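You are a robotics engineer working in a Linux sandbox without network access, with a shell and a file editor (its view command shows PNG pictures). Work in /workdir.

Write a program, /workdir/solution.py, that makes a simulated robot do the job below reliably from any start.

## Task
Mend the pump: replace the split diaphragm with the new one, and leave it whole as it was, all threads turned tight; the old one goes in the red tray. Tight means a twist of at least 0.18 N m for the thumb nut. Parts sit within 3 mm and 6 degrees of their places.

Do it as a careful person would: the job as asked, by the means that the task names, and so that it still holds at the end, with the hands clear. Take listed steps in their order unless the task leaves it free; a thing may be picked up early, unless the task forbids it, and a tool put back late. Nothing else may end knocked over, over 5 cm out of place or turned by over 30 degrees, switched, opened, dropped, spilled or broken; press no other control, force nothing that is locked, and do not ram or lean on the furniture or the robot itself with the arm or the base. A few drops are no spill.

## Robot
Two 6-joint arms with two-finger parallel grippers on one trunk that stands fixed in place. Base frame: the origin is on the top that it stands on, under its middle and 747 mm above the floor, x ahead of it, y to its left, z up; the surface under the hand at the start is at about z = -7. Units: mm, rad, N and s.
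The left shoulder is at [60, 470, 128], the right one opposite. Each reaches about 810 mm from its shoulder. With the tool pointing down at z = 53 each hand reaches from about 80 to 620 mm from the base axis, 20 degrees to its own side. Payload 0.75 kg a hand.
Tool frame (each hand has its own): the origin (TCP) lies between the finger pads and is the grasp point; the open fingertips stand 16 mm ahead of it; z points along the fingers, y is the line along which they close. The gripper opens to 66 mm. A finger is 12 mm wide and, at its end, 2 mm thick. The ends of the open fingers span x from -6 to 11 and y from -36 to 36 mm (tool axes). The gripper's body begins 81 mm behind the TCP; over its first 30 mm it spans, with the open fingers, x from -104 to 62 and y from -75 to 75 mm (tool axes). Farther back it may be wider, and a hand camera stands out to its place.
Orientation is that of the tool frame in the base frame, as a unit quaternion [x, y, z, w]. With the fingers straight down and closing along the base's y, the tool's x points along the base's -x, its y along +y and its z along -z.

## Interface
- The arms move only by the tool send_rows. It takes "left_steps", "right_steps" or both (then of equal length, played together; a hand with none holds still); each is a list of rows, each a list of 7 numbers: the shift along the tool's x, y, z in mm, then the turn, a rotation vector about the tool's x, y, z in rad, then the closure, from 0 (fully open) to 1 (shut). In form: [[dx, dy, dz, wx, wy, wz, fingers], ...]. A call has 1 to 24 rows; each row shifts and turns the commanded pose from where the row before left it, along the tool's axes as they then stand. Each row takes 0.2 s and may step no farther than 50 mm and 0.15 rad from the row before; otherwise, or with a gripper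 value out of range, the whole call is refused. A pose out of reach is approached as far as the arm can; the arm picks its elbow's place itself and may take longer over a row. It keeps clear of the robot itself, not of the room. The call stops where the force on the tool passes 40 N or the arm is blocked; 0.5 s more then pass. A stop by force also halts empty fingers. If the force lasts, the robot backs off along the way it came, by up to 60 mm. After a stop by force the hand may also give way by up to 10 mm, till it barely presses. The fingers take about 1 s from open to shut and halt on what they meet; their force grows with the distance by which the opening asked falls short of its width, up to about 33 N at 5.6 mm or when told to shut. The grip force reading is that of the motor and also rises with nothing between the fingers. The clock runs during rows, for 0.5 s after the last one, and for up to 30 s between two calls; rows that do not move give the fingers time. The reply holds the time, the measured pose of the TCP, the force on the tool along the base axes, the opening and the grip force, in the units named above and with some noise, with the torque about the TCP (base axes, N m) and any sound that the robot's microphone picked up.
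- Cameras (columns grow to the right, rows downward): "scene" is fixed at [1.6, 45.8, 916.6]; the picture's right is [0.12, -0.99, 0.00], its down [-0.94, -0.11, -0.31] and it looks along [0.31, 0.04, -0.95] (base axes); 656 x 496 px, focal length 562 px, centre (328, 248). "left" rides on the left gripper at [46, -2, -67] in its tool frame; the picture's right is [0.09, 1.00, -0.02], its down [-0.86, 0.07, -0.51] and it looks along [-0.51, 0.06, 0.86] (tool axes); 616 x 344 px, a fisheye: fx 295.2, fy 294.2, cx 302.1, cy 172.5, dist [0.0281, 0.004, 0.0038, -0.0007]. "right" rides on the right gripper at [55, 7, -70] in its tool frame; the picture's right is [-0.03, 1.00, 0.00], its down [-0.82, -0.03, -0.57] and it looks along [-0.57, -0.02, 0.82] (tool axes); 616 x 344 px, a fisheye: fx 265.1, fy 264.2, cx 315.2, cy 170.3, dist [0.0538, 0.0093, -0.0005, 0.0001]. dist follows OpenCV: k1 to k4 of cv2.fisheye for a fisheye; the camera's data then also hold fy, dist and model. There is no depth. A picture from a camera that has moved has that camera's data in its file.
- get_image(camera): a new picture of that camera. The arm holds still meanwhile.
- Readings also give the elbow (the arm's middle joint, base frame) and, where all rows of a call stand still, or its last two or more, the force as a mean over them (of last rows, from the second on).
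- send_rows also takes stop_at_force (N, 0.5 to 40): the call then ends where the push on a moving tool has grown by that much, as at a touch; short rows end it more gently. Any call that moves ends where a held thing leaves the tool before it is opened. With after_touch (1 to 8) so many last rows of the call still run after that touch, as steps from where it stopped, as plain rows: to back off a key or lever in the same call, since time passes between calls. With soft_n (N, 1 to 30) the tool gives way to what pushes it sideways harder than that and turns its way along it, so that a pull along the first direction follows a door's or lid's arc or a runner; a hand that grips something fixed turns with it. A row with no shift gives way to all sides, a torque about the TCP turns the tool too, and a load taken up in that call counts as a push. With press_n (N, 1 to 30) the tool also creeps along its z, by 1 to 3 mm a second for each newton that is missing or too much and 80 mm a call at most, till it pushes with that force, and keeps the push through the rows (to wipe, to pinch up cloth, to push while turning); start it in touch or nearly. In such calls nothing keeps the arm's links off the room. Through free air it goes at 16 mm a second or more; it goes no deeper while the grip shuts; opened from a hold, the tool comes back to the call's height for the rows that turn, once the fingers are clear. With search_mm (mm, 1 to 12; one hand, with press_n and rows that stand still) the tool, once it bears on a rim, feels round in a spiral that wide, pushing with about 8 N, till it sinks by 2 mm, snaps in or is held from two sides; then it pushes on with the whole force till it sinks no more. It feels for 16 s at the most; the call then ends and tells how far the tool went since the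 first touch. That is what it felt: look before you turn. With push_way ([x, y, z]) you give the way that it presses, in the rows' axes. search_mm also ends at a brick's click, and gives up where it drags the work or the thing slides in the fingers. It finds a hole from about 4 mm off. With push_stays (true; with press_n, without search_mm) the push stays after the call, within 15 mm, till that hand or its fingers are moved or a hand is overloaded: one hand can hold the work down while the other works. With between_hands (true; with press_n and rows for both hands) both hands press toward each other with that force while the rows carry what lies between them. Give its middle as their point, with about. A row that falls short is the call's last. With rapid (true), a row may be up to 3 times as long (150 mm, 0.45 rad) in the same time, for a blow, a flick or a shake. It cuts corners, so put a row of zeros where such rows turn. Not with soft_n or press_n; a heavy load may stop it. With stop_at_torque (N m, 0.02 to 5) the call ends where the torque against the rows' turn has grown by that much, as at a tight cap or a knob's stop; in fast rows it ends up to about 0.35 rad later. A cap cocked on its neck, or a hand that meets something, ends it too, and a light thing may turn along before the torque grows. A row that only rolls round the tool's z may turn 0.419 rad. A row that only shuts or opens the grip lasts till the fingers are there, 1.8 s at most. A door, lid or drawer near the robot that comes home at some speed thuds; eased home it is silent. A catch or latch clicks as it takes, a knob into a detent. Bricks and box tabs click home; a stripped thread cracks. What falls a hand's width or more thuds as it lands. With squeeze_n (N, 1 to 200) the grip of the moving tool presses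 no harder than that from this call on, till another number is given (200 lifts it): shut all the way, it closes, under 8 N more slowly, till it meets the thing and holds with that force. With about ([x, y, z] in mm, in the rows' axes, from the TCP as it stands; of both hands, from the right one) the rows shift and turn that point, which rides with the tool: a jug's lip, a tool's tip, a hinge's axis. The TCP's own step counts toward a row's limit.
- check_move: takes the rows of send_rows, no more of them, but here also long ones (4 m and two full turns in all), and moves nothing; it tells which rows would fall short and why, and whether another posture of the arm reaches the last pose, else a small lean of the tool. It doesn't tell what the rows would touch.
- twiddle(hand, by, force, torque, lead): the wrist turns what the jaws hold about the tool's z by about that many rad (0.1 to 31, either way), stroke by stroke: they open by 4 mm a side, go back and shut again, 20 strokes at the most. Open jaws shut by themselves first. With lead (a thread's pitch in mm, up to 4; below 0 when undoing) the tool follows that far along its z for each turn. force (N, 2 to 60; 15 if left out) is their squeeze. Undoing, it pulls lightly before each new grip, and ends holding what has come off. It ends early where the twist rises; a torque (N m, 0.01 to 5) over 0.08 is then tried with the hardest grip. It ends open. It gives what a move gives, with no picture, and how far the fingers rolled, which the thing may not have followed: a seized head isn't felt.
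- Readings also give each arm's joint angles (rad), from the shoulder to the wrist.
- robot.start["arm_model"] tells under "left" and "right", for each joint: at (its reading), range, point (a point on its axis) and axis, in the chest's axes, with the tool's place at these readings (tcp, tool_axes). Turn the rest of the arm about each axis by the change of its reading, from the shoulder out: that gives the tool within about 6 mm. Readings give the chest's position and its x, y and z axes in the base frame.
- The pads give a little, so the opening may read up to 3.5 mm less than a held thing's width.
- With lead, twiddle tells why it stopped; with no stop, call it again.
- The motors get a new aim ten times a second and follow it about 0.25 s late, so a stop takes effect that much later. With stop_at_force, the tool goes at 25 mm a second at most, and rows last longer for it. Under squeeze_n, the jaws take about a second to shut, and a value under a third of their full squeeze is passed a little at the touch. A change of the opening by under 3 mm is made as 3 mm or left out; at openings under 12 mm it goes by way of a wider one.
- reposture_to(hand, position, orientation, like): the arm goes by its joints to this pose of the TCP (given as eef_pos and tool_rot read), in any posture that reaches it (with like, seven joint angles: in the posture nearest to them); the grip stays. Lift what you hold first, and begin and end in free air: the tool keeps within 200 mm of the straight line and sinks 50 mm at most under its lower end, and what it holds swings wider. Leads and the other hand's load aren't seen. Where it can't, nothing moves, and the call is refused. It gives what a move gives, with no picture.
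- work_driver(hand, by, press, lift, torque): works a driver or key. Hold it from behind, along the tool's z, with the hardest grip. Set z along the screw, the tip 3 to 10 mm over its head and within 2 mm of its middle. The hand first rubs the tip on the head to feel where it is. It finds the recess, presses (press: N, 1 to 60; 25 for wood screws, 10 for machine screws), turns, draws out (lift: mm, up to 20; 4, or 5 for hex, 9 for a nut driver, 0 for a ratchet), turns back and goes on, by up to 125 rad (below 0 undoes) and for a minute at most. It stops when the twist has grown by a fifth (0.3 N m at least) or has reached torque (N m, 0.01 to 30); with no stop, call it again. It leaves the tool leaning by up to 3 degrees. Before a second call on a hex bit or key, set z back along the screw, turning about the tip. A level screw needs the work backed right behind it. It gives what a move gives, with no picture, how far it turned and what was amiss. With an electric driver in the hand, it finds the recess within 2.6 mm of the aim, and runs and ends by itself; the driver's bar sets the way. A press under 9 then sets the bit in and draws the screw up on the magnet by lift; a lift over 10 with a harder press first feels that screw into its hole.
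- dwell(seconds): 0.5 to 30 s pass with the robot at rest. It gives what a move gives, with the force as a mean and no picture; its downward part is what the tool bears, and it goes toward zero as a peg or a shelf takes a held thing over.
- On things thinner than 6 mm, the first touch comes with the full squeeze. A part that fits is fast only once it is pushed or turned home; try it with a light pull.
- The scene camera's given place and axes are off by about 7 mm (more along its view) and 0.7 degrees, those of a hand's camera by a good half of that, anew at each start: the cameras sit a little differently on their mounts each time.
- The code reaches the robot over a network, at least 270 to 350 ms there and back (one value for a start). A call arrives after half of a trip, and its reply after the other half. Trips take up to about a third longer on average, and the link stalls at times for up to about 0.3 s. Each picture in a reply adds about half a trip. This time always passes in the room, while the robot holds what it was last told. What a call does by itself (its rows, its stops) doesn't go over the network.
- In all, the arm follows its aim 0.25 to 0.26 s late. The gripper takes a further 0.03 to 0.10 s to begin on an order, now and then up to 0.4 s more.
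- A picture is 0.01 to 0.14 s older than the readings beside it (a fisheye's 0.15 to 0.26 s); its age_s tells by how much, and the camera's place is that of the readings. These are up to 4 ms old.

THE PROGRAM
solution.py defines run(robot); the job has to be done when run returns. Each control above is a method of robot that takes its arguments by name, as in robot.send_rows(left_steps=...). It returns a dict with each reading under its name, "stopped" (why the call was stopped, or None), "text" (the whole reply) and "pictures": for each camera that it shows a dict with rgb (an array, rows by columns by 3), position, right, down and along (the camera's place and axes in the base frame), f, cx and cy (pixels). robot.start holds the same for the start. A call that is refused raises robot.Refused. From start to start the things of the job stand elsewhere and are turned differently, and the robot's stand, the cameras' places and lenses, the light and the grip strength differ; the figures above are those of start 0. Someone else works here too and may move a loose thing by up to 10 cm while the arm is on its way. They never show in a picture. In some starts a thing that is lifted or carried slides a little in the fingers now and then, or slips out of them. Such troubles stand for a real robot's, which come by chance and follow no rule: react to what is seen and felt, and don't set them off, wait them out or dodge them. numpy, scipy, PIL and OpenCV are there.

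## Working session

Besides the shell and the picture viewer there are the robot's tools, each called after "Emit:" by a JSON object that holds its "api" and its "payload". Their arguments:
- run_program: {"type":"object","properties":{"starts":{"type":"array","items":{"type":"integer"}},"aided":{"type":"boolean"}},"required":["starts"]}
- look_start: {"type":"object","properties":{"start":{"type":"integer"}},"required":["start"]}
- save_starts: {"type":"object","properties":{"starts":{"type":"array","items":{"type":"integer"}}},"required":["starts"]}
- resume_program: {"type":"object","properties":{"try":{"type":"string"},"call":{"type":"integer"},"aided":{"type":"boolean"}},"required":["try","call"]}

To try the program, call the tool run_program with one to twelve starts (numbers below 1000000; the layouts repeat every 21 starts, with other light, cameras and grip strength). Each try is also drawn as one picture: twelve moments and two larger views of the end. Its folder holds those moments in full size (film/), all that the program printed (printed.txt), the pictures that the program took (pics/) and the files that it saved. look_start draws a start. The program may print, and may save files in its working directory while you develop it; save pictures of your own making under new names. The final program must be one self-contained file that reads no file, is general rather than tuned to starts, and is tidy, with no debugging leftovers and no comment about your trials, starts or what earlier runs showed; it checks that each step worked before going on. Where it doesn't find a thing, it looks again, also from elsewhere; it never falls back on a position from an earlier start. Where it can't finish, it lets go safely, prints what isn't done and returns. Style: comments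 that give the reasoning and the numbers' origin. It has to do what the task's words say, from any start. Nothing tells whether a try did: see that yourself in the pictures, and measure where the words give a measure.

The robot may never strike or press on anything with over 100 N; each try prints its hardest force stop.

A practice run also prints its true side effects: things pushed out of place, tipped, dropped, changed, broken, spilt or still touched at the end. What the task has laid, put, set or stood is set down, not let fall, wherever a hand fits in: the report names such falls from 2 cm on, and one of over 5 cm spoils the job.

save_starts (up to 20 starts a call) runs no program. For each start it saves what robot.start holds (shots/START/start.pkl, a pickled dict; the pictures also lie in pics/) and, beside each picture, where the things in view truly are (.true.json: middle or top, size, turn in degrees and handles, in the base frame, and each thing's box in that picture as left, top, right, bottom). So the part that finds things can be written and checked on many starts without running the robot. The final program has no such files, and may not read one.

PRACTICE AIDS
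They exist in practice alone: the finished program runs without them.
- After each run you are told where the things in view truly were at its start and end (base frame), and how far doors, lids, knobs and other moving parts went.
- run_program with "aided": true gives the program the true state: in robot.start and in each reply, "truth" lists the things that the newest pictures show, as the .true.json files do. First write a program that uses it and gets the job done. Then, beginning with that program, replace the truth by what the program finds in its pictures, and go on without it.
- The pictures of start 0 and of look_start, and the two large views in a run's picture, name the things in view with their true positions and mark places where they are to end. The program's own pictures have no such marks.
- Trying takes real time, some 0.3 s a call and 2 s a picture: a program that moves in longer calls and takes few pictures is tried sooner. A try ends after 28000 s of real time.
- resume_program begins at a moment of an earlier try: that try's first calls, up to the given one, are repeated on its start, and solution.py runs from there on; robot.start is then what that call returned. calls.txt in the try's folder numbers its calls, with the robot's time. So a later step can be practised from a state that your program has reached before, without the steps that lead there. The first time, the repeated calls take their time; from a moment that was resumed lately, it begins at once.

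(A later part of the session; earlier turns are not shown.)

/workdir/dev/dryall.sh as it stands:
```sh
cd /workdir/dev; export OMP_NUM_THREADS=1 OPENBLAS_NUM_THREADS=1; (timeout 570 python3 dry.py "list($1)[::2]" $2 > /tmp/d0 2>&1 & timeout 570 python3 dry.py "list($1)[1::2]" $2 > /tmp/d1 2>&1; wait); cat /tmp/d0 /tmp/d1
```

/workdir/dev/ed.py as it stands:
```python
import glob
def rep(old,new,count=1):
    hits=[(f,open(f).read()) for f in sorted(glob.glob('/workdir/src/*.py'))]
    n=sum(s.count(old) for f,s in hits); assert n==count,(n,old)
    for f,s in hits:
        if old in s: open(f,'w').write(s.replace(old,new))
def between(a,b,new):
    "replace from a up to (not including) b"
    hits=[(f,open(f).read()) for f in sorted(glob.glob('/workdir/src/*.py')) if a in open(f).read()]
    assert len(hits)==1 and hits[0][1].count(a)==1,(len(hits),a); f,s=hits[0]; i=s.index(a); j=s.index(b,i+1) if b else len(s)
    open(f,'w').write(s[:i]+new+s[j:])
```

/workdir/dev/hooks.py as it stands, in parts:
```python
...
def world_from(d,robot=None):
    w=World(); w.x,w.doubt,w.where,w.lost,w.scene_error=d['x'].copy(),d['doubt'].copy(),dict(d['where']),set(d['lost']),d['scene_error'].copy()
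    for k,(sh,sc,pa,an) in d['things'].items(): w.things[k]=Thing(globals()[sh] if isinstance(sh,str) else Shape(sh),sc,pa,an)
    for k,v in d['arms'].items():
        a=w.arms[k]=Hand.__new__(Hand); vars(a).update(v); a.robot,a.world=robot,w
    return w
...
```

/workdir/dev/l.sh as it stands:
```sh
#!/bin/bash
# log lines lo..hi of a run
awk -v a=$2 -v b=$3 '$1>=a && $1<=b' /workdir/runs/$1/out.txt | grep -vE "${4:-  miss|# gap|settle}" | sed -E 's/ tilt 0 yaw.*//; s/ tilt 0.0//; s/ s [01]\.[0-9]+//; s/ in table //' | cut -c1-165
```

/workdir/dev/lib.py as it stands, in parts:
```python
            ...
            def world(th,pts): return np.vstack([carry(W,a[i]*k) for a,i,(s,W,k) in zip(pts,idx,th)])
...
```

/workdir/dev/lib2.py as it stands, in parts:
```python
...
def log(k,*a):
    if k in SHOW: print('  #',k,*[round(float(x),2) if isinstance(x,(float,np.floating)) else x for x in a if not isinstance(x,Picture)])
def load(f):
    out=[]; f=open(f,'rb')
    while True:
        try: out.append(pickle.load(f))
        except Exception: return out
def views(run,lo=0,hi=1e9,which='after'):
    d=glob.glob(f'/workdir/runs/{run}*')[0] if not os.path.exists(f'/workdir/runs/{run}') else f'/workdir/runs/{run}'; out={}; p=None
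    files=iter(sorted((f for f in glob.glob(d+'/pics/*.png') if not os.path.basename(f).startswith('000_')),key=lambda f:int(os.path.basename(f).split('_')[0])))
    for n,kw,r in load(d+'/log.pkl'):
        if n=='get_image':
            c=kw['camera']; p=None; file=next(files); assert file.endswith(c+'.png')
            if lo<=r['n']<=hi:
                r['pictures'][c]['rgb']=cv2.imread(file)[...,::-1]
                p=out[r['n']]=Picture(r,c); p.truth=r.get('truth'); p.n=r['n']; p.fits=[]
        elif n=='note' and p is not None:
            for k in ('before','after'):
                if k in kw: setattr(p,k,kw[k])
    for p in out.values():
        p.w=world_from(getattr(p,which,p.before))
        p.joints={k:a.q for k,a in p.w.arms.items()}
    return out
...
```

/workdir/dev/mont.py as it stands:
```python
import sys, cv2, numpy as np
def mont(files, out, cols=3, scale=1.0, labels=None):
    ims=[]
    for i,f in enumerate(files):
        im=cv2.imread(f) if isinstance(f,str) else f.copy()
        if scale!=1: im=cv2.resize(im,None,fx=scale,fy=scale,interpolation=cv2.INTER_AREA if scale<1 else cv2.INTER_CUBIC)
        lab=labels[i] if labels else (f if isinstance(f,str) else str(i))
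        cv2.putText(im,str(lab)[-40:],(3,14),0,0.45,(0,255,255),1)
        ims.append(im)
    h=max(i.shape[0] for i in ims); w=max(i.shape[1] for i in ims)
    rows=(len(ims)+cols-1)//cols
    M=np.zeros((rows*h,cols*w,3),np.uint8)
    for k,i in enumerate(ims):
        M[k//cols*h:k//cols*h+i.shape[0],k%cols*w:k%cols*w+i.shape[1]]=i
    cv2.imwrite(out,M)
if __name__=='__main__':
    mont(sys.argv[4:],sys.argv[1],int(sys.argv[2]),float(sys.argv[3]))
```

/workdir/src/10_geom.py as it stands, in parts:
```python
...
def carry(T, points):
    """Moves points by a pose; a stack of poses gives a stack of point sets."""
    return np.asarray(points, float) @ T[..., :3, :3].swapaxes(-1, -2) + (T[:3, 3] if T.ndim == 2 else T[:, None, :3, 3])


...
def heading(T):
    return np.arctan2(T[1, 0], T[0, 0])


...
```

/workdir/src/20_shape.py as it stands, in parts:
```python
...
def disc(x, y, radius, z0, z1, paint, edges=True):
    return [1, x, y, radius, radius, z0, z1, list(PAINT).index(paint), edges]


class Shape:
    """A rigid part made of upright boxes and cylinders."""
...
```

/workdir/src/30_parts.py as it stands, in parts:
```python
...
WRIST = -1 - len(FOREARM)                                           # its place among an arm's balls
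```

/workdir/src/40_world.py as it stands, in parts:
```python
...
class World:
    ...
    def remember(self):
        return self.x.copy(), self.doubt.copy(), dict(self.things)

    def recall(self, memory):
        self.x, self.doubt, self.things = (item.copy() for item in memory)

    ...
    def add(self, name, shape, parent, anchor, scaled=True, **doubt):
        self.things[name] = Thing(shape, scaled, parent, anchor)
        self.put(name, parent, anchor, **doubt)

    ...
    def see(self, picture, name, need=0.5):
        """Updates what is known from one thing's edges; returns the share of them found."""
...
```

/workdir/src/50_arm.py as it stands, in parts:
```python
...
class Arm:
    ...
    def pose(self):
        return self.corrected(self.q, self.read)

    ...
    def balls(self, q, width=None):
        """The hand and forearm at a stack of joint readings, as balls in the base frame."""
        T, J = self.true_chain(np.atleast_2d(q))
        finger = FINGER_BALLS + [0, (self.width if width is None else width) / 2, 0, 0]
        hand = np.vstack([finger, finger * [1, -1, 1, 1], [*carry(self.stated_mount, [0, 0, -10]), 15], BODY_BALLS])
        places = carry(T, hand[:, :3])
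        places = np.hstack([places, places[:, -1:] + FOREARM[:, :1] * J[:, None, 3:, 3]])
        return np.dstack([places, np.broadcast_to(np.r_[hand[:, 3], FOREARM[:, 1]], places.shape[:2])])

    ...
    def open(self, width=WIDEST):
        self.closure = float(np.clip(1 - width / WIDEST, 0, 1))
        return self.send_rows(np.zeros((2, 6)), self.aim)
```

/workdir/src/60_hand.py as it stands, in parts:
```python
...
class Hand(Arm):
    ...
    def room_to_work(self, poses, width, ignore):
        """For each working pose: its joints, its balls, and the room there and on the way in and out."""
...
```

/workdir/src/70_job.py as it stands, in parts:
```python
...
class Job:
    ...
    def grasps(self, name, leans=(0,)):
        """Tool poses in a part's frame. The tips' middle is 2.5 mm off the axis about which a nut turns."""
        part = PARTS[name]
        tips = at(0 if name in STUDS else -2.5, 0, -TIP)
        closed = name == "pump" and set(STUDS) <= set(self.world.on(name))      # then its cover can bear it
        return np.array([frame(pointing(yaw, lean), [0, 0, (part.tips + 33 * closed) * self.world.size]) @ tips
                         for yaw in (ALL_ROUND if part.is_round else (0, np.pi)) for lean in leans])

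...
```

```bash
cd /workdir; dev/l.sh 039_start0 389 600 "  miss|rest|settle|reach_for|views|open<|lift|draw_clear" | sed -E 's/ \|u\| [0-9.]+//; s/ w [0-9.]+ *$//' | awk '/# gap/{if(p~/home_in/)print p,$0; p=""; next} {if(p!=""&&p!~/home_in/)print p; p=$0}' | sed -E 's/home_in<line_up.*# gap/hi/' | cut -c1-130
```

```text
390    see new diaphragm 0.05 at [297.3 303.9  18.3] yaw -29.4 tilt 1.0 in left [ 3.2 -0.  28.3] | err [-1.5  0.9  0.6] tilt 1 yaw
390    see new diaphragm 0.05 at [297.3 303.9  18.3] yaw -29.4 tilt 1.0 in left [ 3.2 -0.  28.3] | err [-1.5  0.9  0.6] tilt 1 yaw
391 850.1s l go<insert 18 [216.2  35.9  96.3] F [-2.1  7.2 -2.3] Mz 0.03
392    see new diaphragm 0.14 at [215.1  39.   68. ] yaw -70.3 tilt 0.8 in left [ 3.2 -0.  28.3] | err [0.1 0.8 0.3] tilt 1 yaw 10
392    see new diaphragm 0.18 at [215.1  39.   68. ] yaw -70.3 tilt 0.8 in left [ 3.2 -0.  28.3] | err [0.1 0.8 0.3] tilt 1 yaw 10
392    see pump 0.76 at [219.5  28.1  -5.1] yaw -69.9 | err [0.6 1.3 1.2]
393 853.1s l move<insert 7 [217.3  32.5  54.4] F [ 0.1 -1.3  1.9] Mz 0.04
394 855.6s l hi [-0.3  0.2  0.9]
395    see new diaphragm 0.95 at [217.2  34.7  23. ] yaw -70.1 tilt 0.5 in left [ 3.   0.  28.1] | err [0.2 0.8 0.3] tilt 1 yaw 10
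395 # probe (0, 0) [-7.7  0.1 29.9]
396 858.1s l sink<insert 5 [218.1  32.9  46.8] F [-1.1  3.6  2.6] Mz 0.0
396 # sunk [-8.5  0.4 -2.6]
397 860.0s l press<pushed_home 5 [217.5  33.5  43.9] F [-0.8 -1.6  6.2] Mz -0.04
398 861.8s l press<pushed_home 5 [217.6  33.6  43.8] F [ 0.2 -4.  15.5] Mz -0.04
399 863.7s l press<pushed_home 5 [217.8  33.7  42.7] F [ 0.7 -6.9 16.5] Mz -0.03 w 4.2  ['heard: snap']
400 865.6s l press<seat 5 [217.7  33.6  42.6] F [-1.7  2.4  1.8] Mz 0.02
402 869.5s l move<back_off 8 [218.3  34.7 100.6] F [ 1.  -3.  -2.8] Mz 0.02
402 ## STEP 13 fit the lever t 869.5 cpu 1
405    see lever 0.93 at [ 76.1 199.2  -5.9] yaw -135.0 | err [-0.1  1.   0.5]
412    see lever 0.98 at [ 76.8 201.8  18.2] yaw -135.3 tilt 0.7 in left [ 1.9  0.1 18.7] | err [-0.3  0.6  0.6] tilt 1 yaw -135.0
413 890.8s l go<insert 15 [216.   32.2  92.1] F [-3.2  6.5 -2.7] Mz -0.03
414    see lever 0.87 at [215.5  33.6  73.8] yaw -70.5 tilt 0.2 in left [ 1.8  0.1 18.6] | err [0.1 0.8 1.2] tilt 1 yaw -70.0
414    see pump 0.71 at [219.3  27.8  -5.2] yaw -70.2 | err [0.3 0.1 1.1]
415 893.2s l move<insert 5 [218.7  34.6  70.2] F [ 0.3 -1.   1.2] Mz 0.01
416 895.7s l hi [ 0.3 -0.3  0.4  0.3 -0.3  0.2]
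417    see lever 0.90 at [216.2  35.7  46.3] yaw -70.2 tilt 0.6 in left [ 1.8  0.1 18.7] | err [0.7 0.9 0.7] tilt 1 yaw -70.0
417 # probe (0, 0) [-8.7 -0.6 54.9]
418 898.1s l sink<insert 5 [215.8  35.1  56.7] F [-0.5  0.9 -0.4] Mz -0.02
418 # sunk [-10.1  -0.8  -6.3]
419 900.2s l move<slide_on 6 [217.5  34.8  45.2] F [ 1.7 -3.5  0.5] Mz 0.01
420 902.0s l sink<touch_down 5 [217.9  34.8  44.9] F [-1.   1.1  7.4] Mz 0.0
420 # down [-9.   1.  33.5]
421 903.9s l press<seat 5 [218.   34.8  44.9] F [-0.8  1.   2.6] Mz 0.06
423 907.9s l move<back_off 8 [216.9  36.3 104.1] F [ 1.2 -2.2 -2.4] Mz -0.03
423 ## STEP 14 fit the keeper t 907.9 cpu 2
426    see keeper 1.00 at [ 98.9 150.   -5.7] yaw -74.9 | err [-0.1  1.   0.7]
433    see keeper 1.00 at [ 97.8 151.7  19.2] yaw -75.1 tilt 0.2 in left [ 3.1  0.  19.9] | err [-0.2  0.7  0.6]
434 926.3s l go<insert 12 [204.7  64.3  95.4] F [-1.4  6.1 -0.7] Mz -0.02
435    see keeper 0.95 at [204.   67.   75.6] yaw -70.6 tilt 0.3 in left [ 2.9  0.1 20.1] | err [0.  1.1 0.9]
435    see pump 0.80 at [219.4  28.5  -5.2] yaw -69.8 | err [0.4 0.8 1.1]
436 929.1s l move<insert 6 [205.3  65.6  71.2] F [-1.3  2.9  0. ] Mz 0.04
437 931.6s l hi [-0.5  0.8 -0.4]
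438 934.1s l hi [-0.3  0.5  1. ]
439    see keeper 0.94 at [205.4  67.1  45.5] yaw -69.8 tilt 0.6 in left [ 2.9  0.1 20.2] | err [ 0.3  1.2 -0.2]
440 937.1s l hi [-0.3 -0.   0.6]
441    see keeper 0.94 at [205.2  67.7  46.1] yaw -69.9 tilt 0.6 in left [ 2.9  0.1 20.3] | err [0.1 0.8 0.4]
441 # probe (0, 0) [-44.3   0.2  54.6]
442 939.5s l sink<insert 5 [205.8  65.   59.4] F [ 0.5 -4.5  2.9] Mz -0.03
442 # sunk [-44.6  -0.2  -5.1]
443 941.4s l press<pushed_home 5 [205.6  66.4  54.5] F [ 1.  -1.7  4. ] Mz 0.02
444 943.3s l press<pushed_home 5 [205.5  66.4  54.2] F [ 2.7 -8.7 18.6] Mz 0.0
445 945.2s l press<pushed_home 5 [205.5  66.5  54.2] F [ 2.5 -7.7 20.8] Mz 0.02
446 947.1s l press<seat 5 [205.4  66.4  54.4] F [-0.1 -0.1  2.4] Mz 0.0
448 951.0s l move<back_off 8 [205.2  64.4 113.9] F [ 1.8 -7.7 -0.9] Mz 0.01
451    see pump 0.95 at [218.9  29.7  -5.2] yaw -69.8 | err [-0.   1.   1.1]
459 967.4s l sink<touch_down 5 [206.   66.9  68.8] F [-3.6  8.7 -1.5] Mz -0.02
460 969.3s l sink<touch_down 5 [206.5  66.7  64.9] F [-2.2  4.   0.4] Mz -0.01
461 971.1s l sink<touch_down 5 [207.   66.3  64.9] F [-3.8  9.3  1.2] Mz -0.01
462 973.0s l press<pushed_home 5 [207.2  66.4  64.4] F [ 1.4 -4.1 14.1] Mz -0.01
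463 974.9s l press<pushed_home 5 [207.4  66.7  63.6] F [ 1.8 -8.3 26.4] Mz 0.01 w 0.0  ['heard: snap']
464 976.7s l press<back_off 5 [207.3  66.7  63.6] F [-1.8  1.6  3.2] Mz -0.03
465 979.2s l move<back_off 8 [208.6  64.7 123.5] F [  3.2 -10.5   0.7] Mz 0.03
465 ## STEP 15 fit the cover t 979.2 cpu 3
468    see pump 0.89 at [219.   29.7  -5.2] yaw -69.8 | err [0.1 1.  1.1]
470    see pump 0.82 at [219.   29.7  -5.2] yaw -69.7 | err [0.1 1.  1.1]
472    see pump 0.76 at [219.   29.7  -5.2] yaw -69.7 | err [0.1 0.9 1.1]
474    see pump 0.78 at [219.1  29.7  -5.2] yaw -69.7 | err [0.1 1.  1.1]
477    see cover 0.99 at [309.6 180.2  -4.7] yaw -44.7 | err [-0.4  1.2  2.5]
484    see cover 0.74 at [307.9 180.5  18.1] yaw -44.7 tilt 0.4 in left [ 3.2 -0.  47.5] | err [-1.   1.4  2.3] tilt 1 yaw -45.0
484    see cover 0.74 at [307.9 180.5  18.1] yaw -44.7 tilt 0.4 in left [ 3.2 -0.  47.5] | err [-1.   1.4  2.3] tilt 1 yaw -45.0
486    see pump 0.57 at [219.1  29.7  -5.2] yaw -69.7 | err [0.1 1.  1.1]
487 1017.8s l go<insert 9 [218.9  26.6 115.5] F [-0.4  1.9 -1.4] Mz -0.01
488    see cover 0.84 at [217.9  29.7  68. ] yaw -70.0 tilt 0.4 in left [ 3.2  0.1 47.6] | err [-0.   0.6  2.2]
488    see cover 0.87 at [217.9  29.8  68. ] yaw -70.0 tilt 0.5 in left [ 3.3  0.1 47.6] | err [-0.1  0.6  2.2]
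489 1021.0s l move<insert 8 [221.3  27.4  73.6] F [ 0.5 -1.7  1.5] Mz 0.02
490 1023.5s l hi [-0.5 -0.4 -0.7 -0.4 -0.4 -0.5]
491 1025.9s l hi [ 0.3  0.3  1.5 -0.2  0.1  1.4]
492    see cover 0.82 at [219.5  29.   20.4] yaw -69.5 tilt 0.5 in left [ 3.2  0.1 47.6] | err [0.4 1.2 2.6] tilt 1 yaw -70.0
493 1029.1s l hi [ 0.7 -1.2 -0.6  1.  -1.1 -0.3]
494 1031.6s l hi [-0.7 -1.1 -0.  -0.3 -1.   0.1]
495 1034.1s l hi [-0.1 -0.1  0.2 -0.1 -0.1  0.5]
496 # probe (0, 0) [ 0.4  0.2 28.2]
497 1036.5s l sink<insert 5 [219.6  27.4  62.5] F [ 0.3 -2.9  0.8] Mz -0.03
497 # sunk [-1.2 -0.3 -4.4]
498 1038.4s l move<slide_on 5 [219.9  28.   55. ] F [-1.8  5.1 -1.5] Mz -0.02
499 1040.2s l sink<touch_down 5 [219.8  28.   53.9] F [ 1.4 -4.3  7.8] Mz 0.05
499 # down [-1.3  0.1 12.3]
500 1042.1s l press<seat 5 [219.8  28.   53.9] F [ 0.2 -1.2 -0.6] Mz 0.02
502 1046.0s l move<back_off 8 [219.4  28.4 113.8] F [ 1.1 -2.9 -1.5] Mz -0.02
502 ## STEP 16 run the near nut down t 1046.0 cpu 4
505    see cover 0.94 at [218.8  30.7   6.1] yaw -69.8 in pump [-0.1  0.  12. ] | err [-0.2  0.7  2.3]
505    see pump 0.86 at [218.7  30.4  -5.2] yaw -69.7 | err [-0.3  1.7  1.1]
507    see cover 0.97 at [218.8  30.7   6.1] yaw -69.7 in pump [-0.3  0.2 12. ] | err [-0.2  0.7  2.3]
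507    see pump 0.65 at [218.8  30.3  -5.2] yaw -69.7 | err [-0.1  1.6  1.1]
510    see near nut 0.83 at [149.2 200.   -4.7] yaw -74.7 | err [0.2 1.  2.4]
517    see near nut 0.65 at [149.3 201.7  17.1] yaw -75.1 tilt 0.4 in left [ 0.4 -0.  19.5] | err [-0.7  0.7  2.3] tilt 1 yaw -136
517    see near nut 0.93 at [149.8 200.3  15.3] yaw -75.1 tilt 2.2 in left [-1.2  0.1 21.4] | err [-0.2 -0.5  0.4] tilt 1 yaw -136
518 1076.4s l go<insert 24 [192.6  95.1  94.9] F [-3.8  9.1 -2.9] Mz -0.01
519 1077.8s l go<insert 3 [195.   89.6  95.3] F [-2.   3.3 -0.8] Mz -0.05
520    see near nut 0.90 at [194.6  89.6  73.8] yaw 80.0 tilt 0.4 in left [-1.2  0.1 21.5] | err [-0.3  1.6  0.9] tilt 3 yaw 19.0
520    see cover 0.99 at [218.7  30.8   6.1] yaw -69.7 in pump [-0.4  0.2 12. ] | err [-0.3  0.8  2.3]
521 1079.8s l move<insert 3 [196.4  90.4  92.8] F [-1.4  3.9 -1.1] Mz 0.02
522 1082.3s l hi [0.5 0.1 0.8]
523 1084.8s l hi [-0.5 -0.7  1.2]
524    see near nut 0.90 at [197.1  90.4  63.6] yaw 80.2 tilt 0.2 in left [-1.3  0.1 21.5] | err [0.1 1.4 0.8] tilt 3 yaw 19.0
525 1087.8s l hi [-0.6  1.4  0.5]
526 1090.3s l hi [1.  0.6 0.7]
527 1092.7s l hi [-0.3  0.4  0.2]
528    see near nut 0.92 at [196.8  89.2  64.9] yaw 80.2 tilt 0.3 in left [-1.3  0.1 21.5] | err [-0.2  1.3  0. ] tilt 3 yaw 19.0
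528 # probe (0, 0) [-67.   -0.1  74.6]
529 1095.2s l sink<insert 5 [196.8  89.9  80. ] F [-1.5  4.1  0.2] Mz 0.0
529 # sunk [-68.    0.2  -4.3]
531 1098.5s l roll<spin 1 [197.3  89.9  79.6] F [1.4 0.1 2.2] Mz 0.01
532    see near nut 0.67 at [196.1  88.3  59.3] yaw -69.4 in pump [-67.9  -0.   68.7] | err [-0.9  0.3  2.5]
536 1113.1s l roll<spin 23 [196.2  89.2  75.1] F [-0.7  5.  -0.3] Mz 0.04
536 # spin 5.49 None
538 1118.2s l roll<spin 14 [195.8  88.1  75.7] F [ 0.5 -1.6  1.6] Mz 0.01
539    see near nut 0.61 at [195.5  89.4  58.3] yaw -69.3 in pump [-68.   -0.   67.5] | err [-0.5  0.4  2.4]
542 1130.7s l roll<spin 23 [195.5  90.8  74.1] F [ 2.5 -4.5 -0.1] Mz 0.02
542 # spin 10.97 None
544 1135.9s l roll<spin 14 [194.6  90.7  74. ] F [ 1.1 -3.6 -2.7] Mz -0.04
545    see near nut 0.71 at [195.1  90.4  57.3] yaw -73.8 in pump [-68.   -0.   66.5] | err [0.1 0.4 2.4]
547 1148.0s l roll<spin 23 [195.2  91.   74.1] F [ 0.1  0.6 -1. ] Mz 0.09
547 # spin 16.45 None
549 1153.2s l roll<spin 14 [194.4  90.8  74.1] F [ 1.7 -4.  -1.3] Mz -0.03
550    see near nut 0.70 at [194.6  90.8  56.5] yaw -74.3 in pump [-68.   -0.   65.7] | err [-0.4 -0.2  2.7]
553 1166.4s l roll<spin 23 [194.8  92.4  71.8] F [ 1.4 -3.7  0. ] Mz 0.08
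553 # spin 21.95 None
555 1171.8s l roll<spin 14 [194.5  92.6  71.8] F [ 2.8 -4.1 -1.6] Mz -0.02
556    see near nut 0.74 at [194.9  91.3  56.2] yaw -74.9 in pump [-68.    0.   65.4] | err [-0.1  0.3  3.4]
558 1182.8s l roll<spin 23 [195.   92.9  71.5] F [ 2.3 -6.   0.3] Mz 0.02
558 # spin 27.34 None
560 1188.0s l roll<spin 14 [193.9  92.7  71.4] F [ 3.  -5.2 -1.8] Mz 0.02
561    see near nut 0.71 at [195.1  92.2  54.8] yaw -75.1 in pump [-68.    0.   63.9] | err [0.1 0.2 2.9]
567 1203.1s l roll<spin 23 [195.5  93.6  70.5] F [-0.4 -1.   0.6] Mz 0.0
567 # spin 32.82 None
569 1208.5s l roll<spin 15 [195.4  93.4  70.5] F [ 0.6 -3.3  1.3] Mz -0.02
570    see near nut 0.68 at [195.3  93.   54.5] yaw -75.5 in pump [-68.    0.   63.5] | err [ 0.3 -0.   2.6]
572 1217.2s l roll<spin 23 [195.7  93.7  70.5] F [-0.5 -0.1 -0.5] Mz 0.03
572 # spin 38.31 None
574 1222.3s l roll<spin 14 [195.6  92.9  70.3] F [ 1.3 -2.7  2.2] Mz -0.01
575    see near nut 0.69 at [195.4  93.6  53.8] yaw -75.9 in pump [-68.   -0.   62.8] | err [-0.6  0.6  2.9]
581 1236.4s l roll<spin 23 [196.1  93.8  70.7] F [-0.6  2.5  1. ] Mz -0.19 w 21.8 stopped in row 19 (left hand): the torque grew b
581 # spin 42.5 stopped in row 19 (left hand): the torque grew by the amount asked; the commanded pose is now the measured one
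583 1240.1s l move<back_off 7 [196.   94.9 116.4] F [ 0.   1.1 -4.1] Mz 0.0
583 ## STEP 17 run the far nut down t 1240.1 cpu 6
589    see near nut nan at [195.7  93.9  52.1] yaw -76.1 in pump [-68.   0.  61.] | err [0.7 1.9 2.2]
589    see cover 0.99 at [209.4  31.5   6.1] yaw -77.7 in pump [-1.   0.3 12. ] | err [0.4 1.5 2.3]
589    see pump nan at [209.3  30.5  -5.2] yaw -77.6 | err [1.1 1.  1.2]
591    see near nut 0.68 at [195.2  92.7  52. ] yaw -77.5 in pump [-67.9  -0.2  60.9] | err [0.2 0.7 2.2]
591    see cover 0.94 at [209.5  31.3   6.2] yaw -77.6 in pump [-1.   0.3 12. ] | err [0.5 1.3 2.4]
591    see pump 0.71 at [209.3  30.3  -5.1] yaw -77.5 | err [1.1 0.8 1.3]
591 # FAILED the left hand can't get at the far nut
592 1263.3s r move<back_off 8 [235.9  36.3 144.5] F [ 7.3 21.5  4.2] Mz 0.0
595    see near nut 0.64 at [195.2  92.5  52.9] yaw -77.5 in pump [-68.   -0.3  61.7] | err [0.2 0.5 3. ]
595    see cover 0.96 at [209.4  31.2   6.2] yaw -77.6 in pump [-1.   0.3 12. ] | err [0.4 1.2 2.4]
595    see pump 0.74 at [209.3  30.3  -5.1] yaw -77.6 | err [1.1 0.8 1.2]
597    see near nut nan at [195.2  92.5  52.8] yaw -77.6 in pump [-68.   -0.3  61.6] | err [0.2 0.5 2.9]
597    see cover 0.93 at [209.5  31.1   6.2] yaw -77.6 in pump [-0.9  0.4 12. ] | err [0.5 1.1 2.3]
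597    see pump 0.24 at [209.3  30.2  -5.1] yaw -77.5 | err [1.1 0.7 1.2]
597 # FAILED the left hand can't get at the far nut
```

```bash
cd /workdir/dev; cat >> lib2.py <<'E'
def ck(run,i):
    n,i,d,v=pickle.load(open(f'/workdir/runs/{run}/ck_{i}.pkl','rb')); job=Job.__new__(Job); vars(job).update(v); job.world=world_from(d); job.hands=list(job.world.arms.values()); return job
def things(w):
    for n in w.things: T=w.pose(n); print(' ',n,w.things[n].parent,T[:3,3].round(1),np.degrees(heading(T)).round())
E
python3 - <<'E'
from lib2 import *
job=ck('039_start0',17); w=job.world; things(w); r=job.hands[1]
g=job.grasps('far nut'); q,b,room=r.room_to_work(w.pose('far nut')@g,39,['far nut']); print(room,q[0])
E
cd ..; dev/l.sh 037_start0 228 240; python3 dev/mont.py view/a.jpg 3 0.45 runs/039_start0/ov/{0390,0392,0395,0486,0517,0528}.jpg
```

```text
  stand table [ 0.   0.  -5.2] 0.0
  leaflet table [496.   90.   -5.2] -102.0
  tray table [380.  -34.   -5.2] -126.0
  old diaphragm table [380.5 -36.7  -4.9] 99.0
  new diaphragm pump [209.   40.1  15.5] -76.0
  lever pump [209.   40.1  26.7] -76.0
  keeper pump [200.9  72.9  34.2] -76.0
  cover pump [211.1  32.9   6.1] -76.0
  pump table [211.   31.9  -5.2] -76.0
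  near nut pump [195.7  93.9  52.1] -76.0
  far nut table [ 203.9 -152.7   -5.2] 15.0
[-10.61 -10.62 -10.62 -10.62   -inf -10.61 -10.61 -10.6  -10.59 -10.59 -10.58 -10.57 -10.57 -10.56 -10.56 -10.56 -10.57 -10.57 -10.57 -10.58 -10.59 -10.6  -10.6  -10.61] [ 1.14  0.23  2.06 -0.02  0.89 -2.21]
228    see far nut 0.51 |u| 0.9 at [241.3 -30.8  73.9] yaw -132.2 tilt 0.5 in right [-0.1 -0.1 17.6] | err [-1.7  0.2  1. ]
228    see far nut 0.73 |u| 1.4 at [239.8 -32.2  72.5] yaw -132.2 tilt 5.1 in right [-2.1 -0.3 18.9] | err [-2.8 -0.8 -0.3]
230 508.9s r go<set_down 24 [ 212.3 -123.6  113.1] F [ 4.8 10.7  0.1] Mz 0.08 w 21.8  
231 512.2s r go<set_down 12 [ 206.8 -149.2   52.8] F [1.9 2.4 4.1] Mz 0.0 w 21.8  
232    see far nut 0.81 |u| 0.6 at [ 207.5 -149.1   33.3] yaw 14.6 tilt 0.4 in right [-2.3 -0.3 19.3] | err [ 2.5  0.8 -1.6] tilt 5 yaw 119.0
232    see far nut 0.86 |u| 0.6 at [ 207.6 -149.1   33. ] yaw 14.6 tilt 0.3 in right [-2.4 -0.4 19.5] | err [ 2.6  0.8 -1.9] tilt 5 yaw 119.0
233 515.1s r move<set_down 7 [ 205.5 -150.6   19. ] F [ 0.7 -0.2  1.8] Mz 0.02 w 21.8  
234 517.0s r sink<touch_down 5 [ 204.8 -151.6   14.5] F [-0.6  1.   2.7] Mz -0.02 w 21.8  
235 518.9s r sink<touch_down 5 [ 204.4 -152.5   11.4] F [-1.7 -4.5  2.6] Mz 0.01 w 21.8  
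236 520.7s r sink<touch_down 5 [ 204.5 -152.4   11.4] F [-1.5 -2.7  9.7] Mz 0.01 w 21.8  
237 522.6s r press<set_down 5 [ 204.4 -152.4   11.4] F [-1.8 -4.4  0. ] Mz 0.02 w 21.8  
238 524.5s r open<set_down 2 [ 204.4 -152.4   11.4] F [ 0.3 -0.2  0.5] Mz 0.01 w 39.7  
239 526.7s r move<back_off 7 [ 208.2 -149.9   53.9] F [-1.4 -1.7 -5.2] Mz 0.04 w 39.7  
240    see far nut 0.86 |u| 1.1 at [ 204.  -152.8   -5. ] yaw 15.0 | err [2.  1.2 2.1]
240 ## STEP 6 take the cover off t 526.7 cpu 30
```

View /workdir/view/a.jpg

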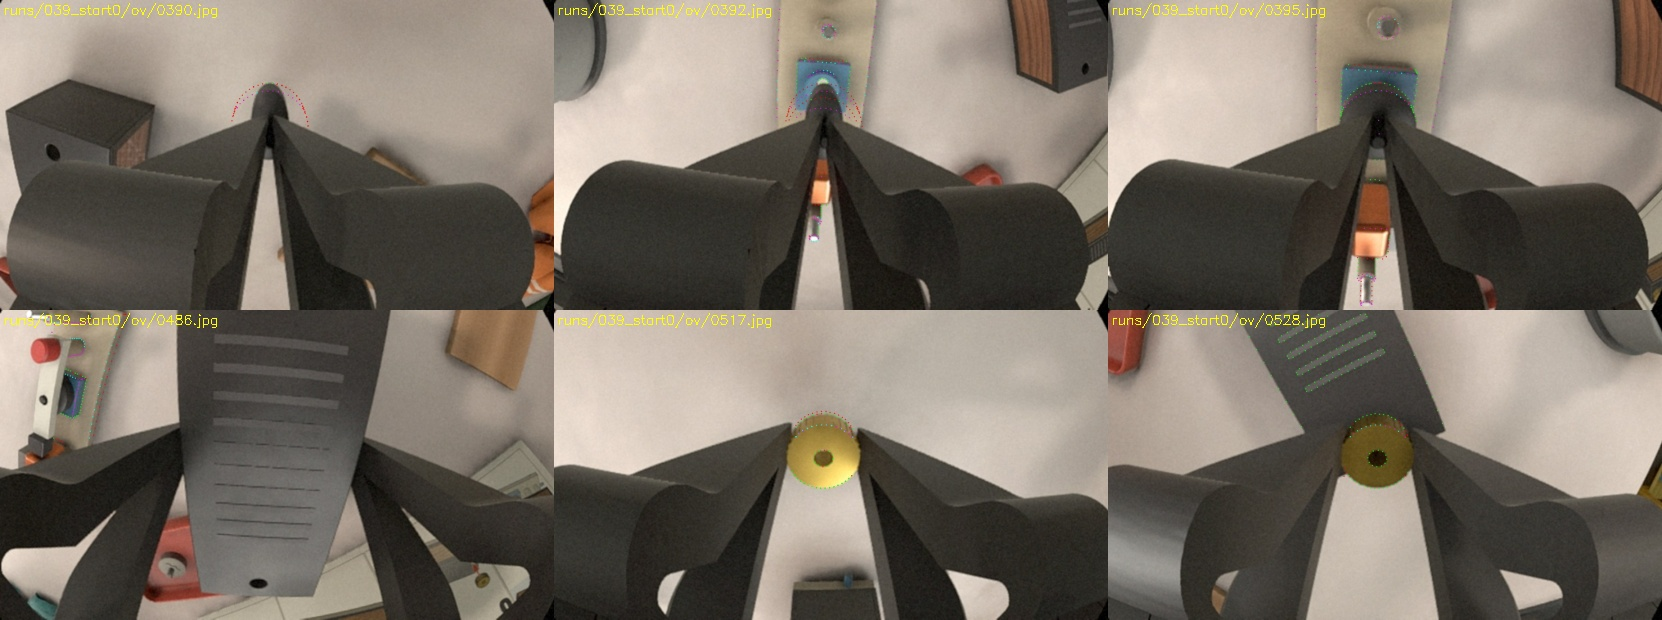

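```bash
cd /workdir/dev; python3 - <<'E'
from lib2 import *
import re
job=ck('039_start0',17); w=job.world
for h in job.hands: print(h.balls(h.q)[0,[WRIST,-1]],h.pivots[2],h.pivots[4],h.axes[3])
L=load('../runs/039_start0/log.pkl'); r=[x for x in L if x[2].get('n')==583 and x[0]=='send_rows'][0][2]; print(r['left_elbow'],r['right_elbow'])
S=[]
for run in ['037_start0','037_start1','037_start17','037_start9','039_start0','035_start0']:
    V=views(run,which='before'); done=set()
    for l in open(f'../runs/{run}/out.txt'):
        m=re.match(r'(\d+)\s+see ([a-z]+ nut) [01]\..* in (left|right|table)',l)
        if m and (m[2],m[3]) not in done: done.add((m[2],m[3])); S.append((V[int(m[1])],m[2],m[3]))
print(len(S))
def ev(sh):
    out=[]
    for p,name,par in S:
        w=p.w; mem=w.remember(); w.things[name]=w.things[name]._replace(shape=sh); T=w.pose(name); p.fits=[]; s=w.see(p,name,0); out.append((s,np.linalg.norm(p.fits[-1]['u']),(w.pose(name)-T)[2,3])); w.recall(mem)
    out=np.array(out); h=np.array([s[2]!='table' for s in S]); return out[h].mean(0),out[~h].mean(0)
for r in (12.0,12.2,12.4):
  for h in (12,12.5,13):
    for hole in (3.3,):
        print(r,h,hole,*ev(Shape([disc(0,0,r,0,h,'brass'),disc(0,0,hole,h-.1,h+.05,'hole')])))
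E
```

```text
[[197.31  95.33 316.44  36.  ]
 [108.82 335.59 402.16  34.  ]] [136.8 375.4 408.6] [324.6 144.2 444.4] [-0.63  0.77 -0.12]
[[ 256.27 -579.08  438.39   36.  ]
 [ 493.02 -708.31  450.74   34.  ]] [ 154.8 -346.7  391.4] [ 337.2 -109.6  414.6] [0.61 0.79 0.08]
[98.9, 359.8, 411.0] [-3.9, -435.2, 425.1]Traceback (most recent call last):
  File "<stdin>", line 8, in <module>
  File "/workdir/dev/lib2.py", line 18, in views
    c=kw['camera']; p=None; file=next(files); assert file.endswith(c+'.png')
                                                     ~~~~~~~~~~~~~^^^^^^^^^^
AssertionError
```

```bash
cd /workdir/dev; ls ../runs/039_start0/pics | grep png | head -5; python3 - <<'E'
from ed import *
rep("FOREARM[:, :1] * J[:, None, 3:, 3]])","FOREARM[:, :1] * to_elbow])")
rep("        places = carry(T, hand[:, :3])\n","        places = carry(T, hand[:, :3])\n        to_elbow = J[:, None, 3:, 3] * np.sign(self.axes[3] @ (self.pivots[2] - self.pivots[4]))\n")
s=open('lib2.py').read()
s=s.replace("files=iter(sorted(","L=load(d+'/log.pkl'); files=iter(sorted(").replace("split('_')[0])))\n    for n,kw,r in load(d+'/log.pkl'):","split('_')[0]))[-sum(x[0]=='get_image' for x in L):])\n    for n,kw,r in L:")
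open('lib2.py','w').write(s)
E
cat > t4.py <<'E'
from lib2 import *
import re
S=[]
for run in ['037_start0','037_start1','037_start17','037_start9','039_start0','035_start0']:
    V=views(run,which='before'); done=set()
    for l in open(f'../runs/{run}/out.txt'):
        m=re.match(r'(\d+)\s+see ([a-z]+ nut) [01]\..* in (left|right|table)',l)
        if m and (m[2],m[3]) not in done: done.add((m[2],m[3])); S.append((V[int(m[1])],m[2],m[3]))
print(len(S))
def ev(sh):
    out=[]
    for p,name,par in S:
        w=p.w; mem=w.remember(); w.things[name]=w.things[name]._replace(shape=sh); T=w.pose(name); p.fits=[]; s=w.see(p,name,0); out.append((s,np.linalg.norm(p.fits[-1]['u']),(w.pose(name)-T)[2,3])); w.recall(mem)
    out=np.array(out); h=np.array([s[2]!='table' for s in S]); return out[h].mean(0),out[~h].mean(0)
if __name__=='__main__':
 for r in (12.0,12.2,12.4):
  for h in (12,12.5,13):
    for hole in (3.3,):
        print(r,h,hole,*ev(Shape([disc(0,0,r,0,h,'brass'),disc(0,0,hole,h-.1,h+.05,'hole')])))
E
python3 t4.py;  bash dryall.sh "range(20)" 2>&1 | cut -c1-250
```

```text
429_right.png
434_left.png
436_left.png
443_left.png
445_left.png
22
12.0 12 3.3 [0.72 1.22 0.42] [0.58 0.92 0.33]
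12.0 12.5 3.3 [0.82 1.06 0.29] [0.63 0.93 0.34]
12.0 13 3.3 [0.84 0.99 0.14] [0.66 0.93 0.32]
12.2 12 3.3 [0.9  1.29 0.37] [0.73 1.02 0.39]
12.2 12.5 3.3 [0.89 1.13 0.18] [0.75 0.97 0.34]
12.2 13 3.3 [0.8  0.97 0.11] [0.79 0.93 0.29]
12.4 12 3.3 [0.91 1.26 0.18] [0.86 0.94 0.31]
12.4 12.5 3.3 [0.8 1.  0.1] [0.86 0.87 0.24]
12.4 13 3.3 [0.73 0.84 0.02] [0.87 0.82 0.17]
0 [220.  36.] -74 n:l24/14 f:r28/15 k:l23/20 o:r24/19 n:l24/14 f:r28/15 566 139 49s
2 [228.  40.] -82 n:l26/13 f:r26/14 k:l26/20 o:l23/18 n:l26/13 f:r26/14 573 138 43s
4 [330.  84.] -82 n:l26/13 f:r33/13 k:l25/23 o:l24/20 n:l26/13 f:r33/13 562 139 38s
6 [358.  64.] -82 n:l26/14 f:r26/14 k:l26/20 o:l30/19 n:l26/14 f:r26/14 576 139 37s
8 [336. 318.] -94 MOVE[200. 108.]-160 n:l26/15 f:r27/15 k:l26/20 o:r27/19 n:l26/15 f:r26/15 MOVE[336. 318.]-94 614 149 40s
10 [232. 118.] -98 n:l28/15 f:r26/14 k:l26/20 o:l26/19 n:l28/15 f:r26/14 559 139 39s
12 [280.  48.] -10 n:l25/13 f:l26/12 k:l25/21 o:l23/18 n:l25/13 f:l26/12 562 161 44s
14 [242. 170.] -14 n:l31/11 f:l26/11 k:l29/17 o:l26/20 n:l31/11 f:l26/11 558 139 31s
16 [280.  50.] -94 n:l26/13 f:r28/13 k:l26/19 o:r23/18 n:l26/13 f:r28/13 576 139 43s
18 [250.  54.] -74 n:l30/14 f:r27/14 k:l27/20 o:r24/19 n:l28/13 f:r32/13 569 139 43s
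1 [202. 202.] -54 MOVE[212.  84.]-20 n:l25/14 f:r25/14 k:l29/20 o:l24/19 n:l25/14 f:r31/14 MOVE[202. 202.]-54 604 149 46s
3 [272.  74.] -166 n:l26/15 f:r25/15 k:l29/20 o:l26/18 n:l26/15 f:r25/15 569 139 41s
5 [338.  94.] -86 n:l30/15 f:r27/15 k:l26/20 o:l32/17 n:l30/15 f:r31/13 564 139 36s
7 [278.  62.] -102 n:l30/15 f:r27/15 k:l28/20 o:l27/19 n:l30/15 f:r27/14 579 139 42s
9 [158.  74.] -78 n:l26/13 f:r28/13 k:l27/22 o:l24/21 n:l26/13 f:r28/13 571 139 44s
11 [372.  86.] -66 MOVE[218.  48.]-45 n:l25/14 f:r27/14 k:l23/20 o:r29/19 n:l26/13 f:r27/14 MOVE[372.  86.]-66 592 149 49s
13 [222. 114.] -74 n:l26/14 f:r26/14 k:l29/20 o:l25/19 n:l25/14 f:r34/14 554 139 38s
15 [342.  74.] -154 n:l26/14 f:r25/14 k:l27/17 o:l24/18 n:l31/13 f:r25/14 594 146 38s
17 [220.  56.] -74 n:l27/13 f:r25/13 k:l28/22 o:r26/20 n:l27/13 f:r25/13 574 139 45s
19 [218. 122.] -82 n:l26/14 f:r26/13 k:l25/22 o:r26/20 n:l28/13 f:r25/13 573 139 36s
```

```bash
cd /workdir && ls && wc -l src/* && ls runs | tail -12
```

```text
dev
pics
runs
shots
solution.py
src
src_old
start0
view
     8 src/00_head.py
   106 src/10_geom.py
   230 src/20_shape.py
    77 src/30_parts.py
   287 src/40_world.py
    89 src/45_search.py
   329 src/50_arm.py
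   246 src/60_hand.py
   617 src/70_job.py
  1989 total
032_start18
032_start19
033_start0
034_start0
035_start0
035_start1
037_start0
037_start1
037_start17
037_start9
038_start0
039_start0
```

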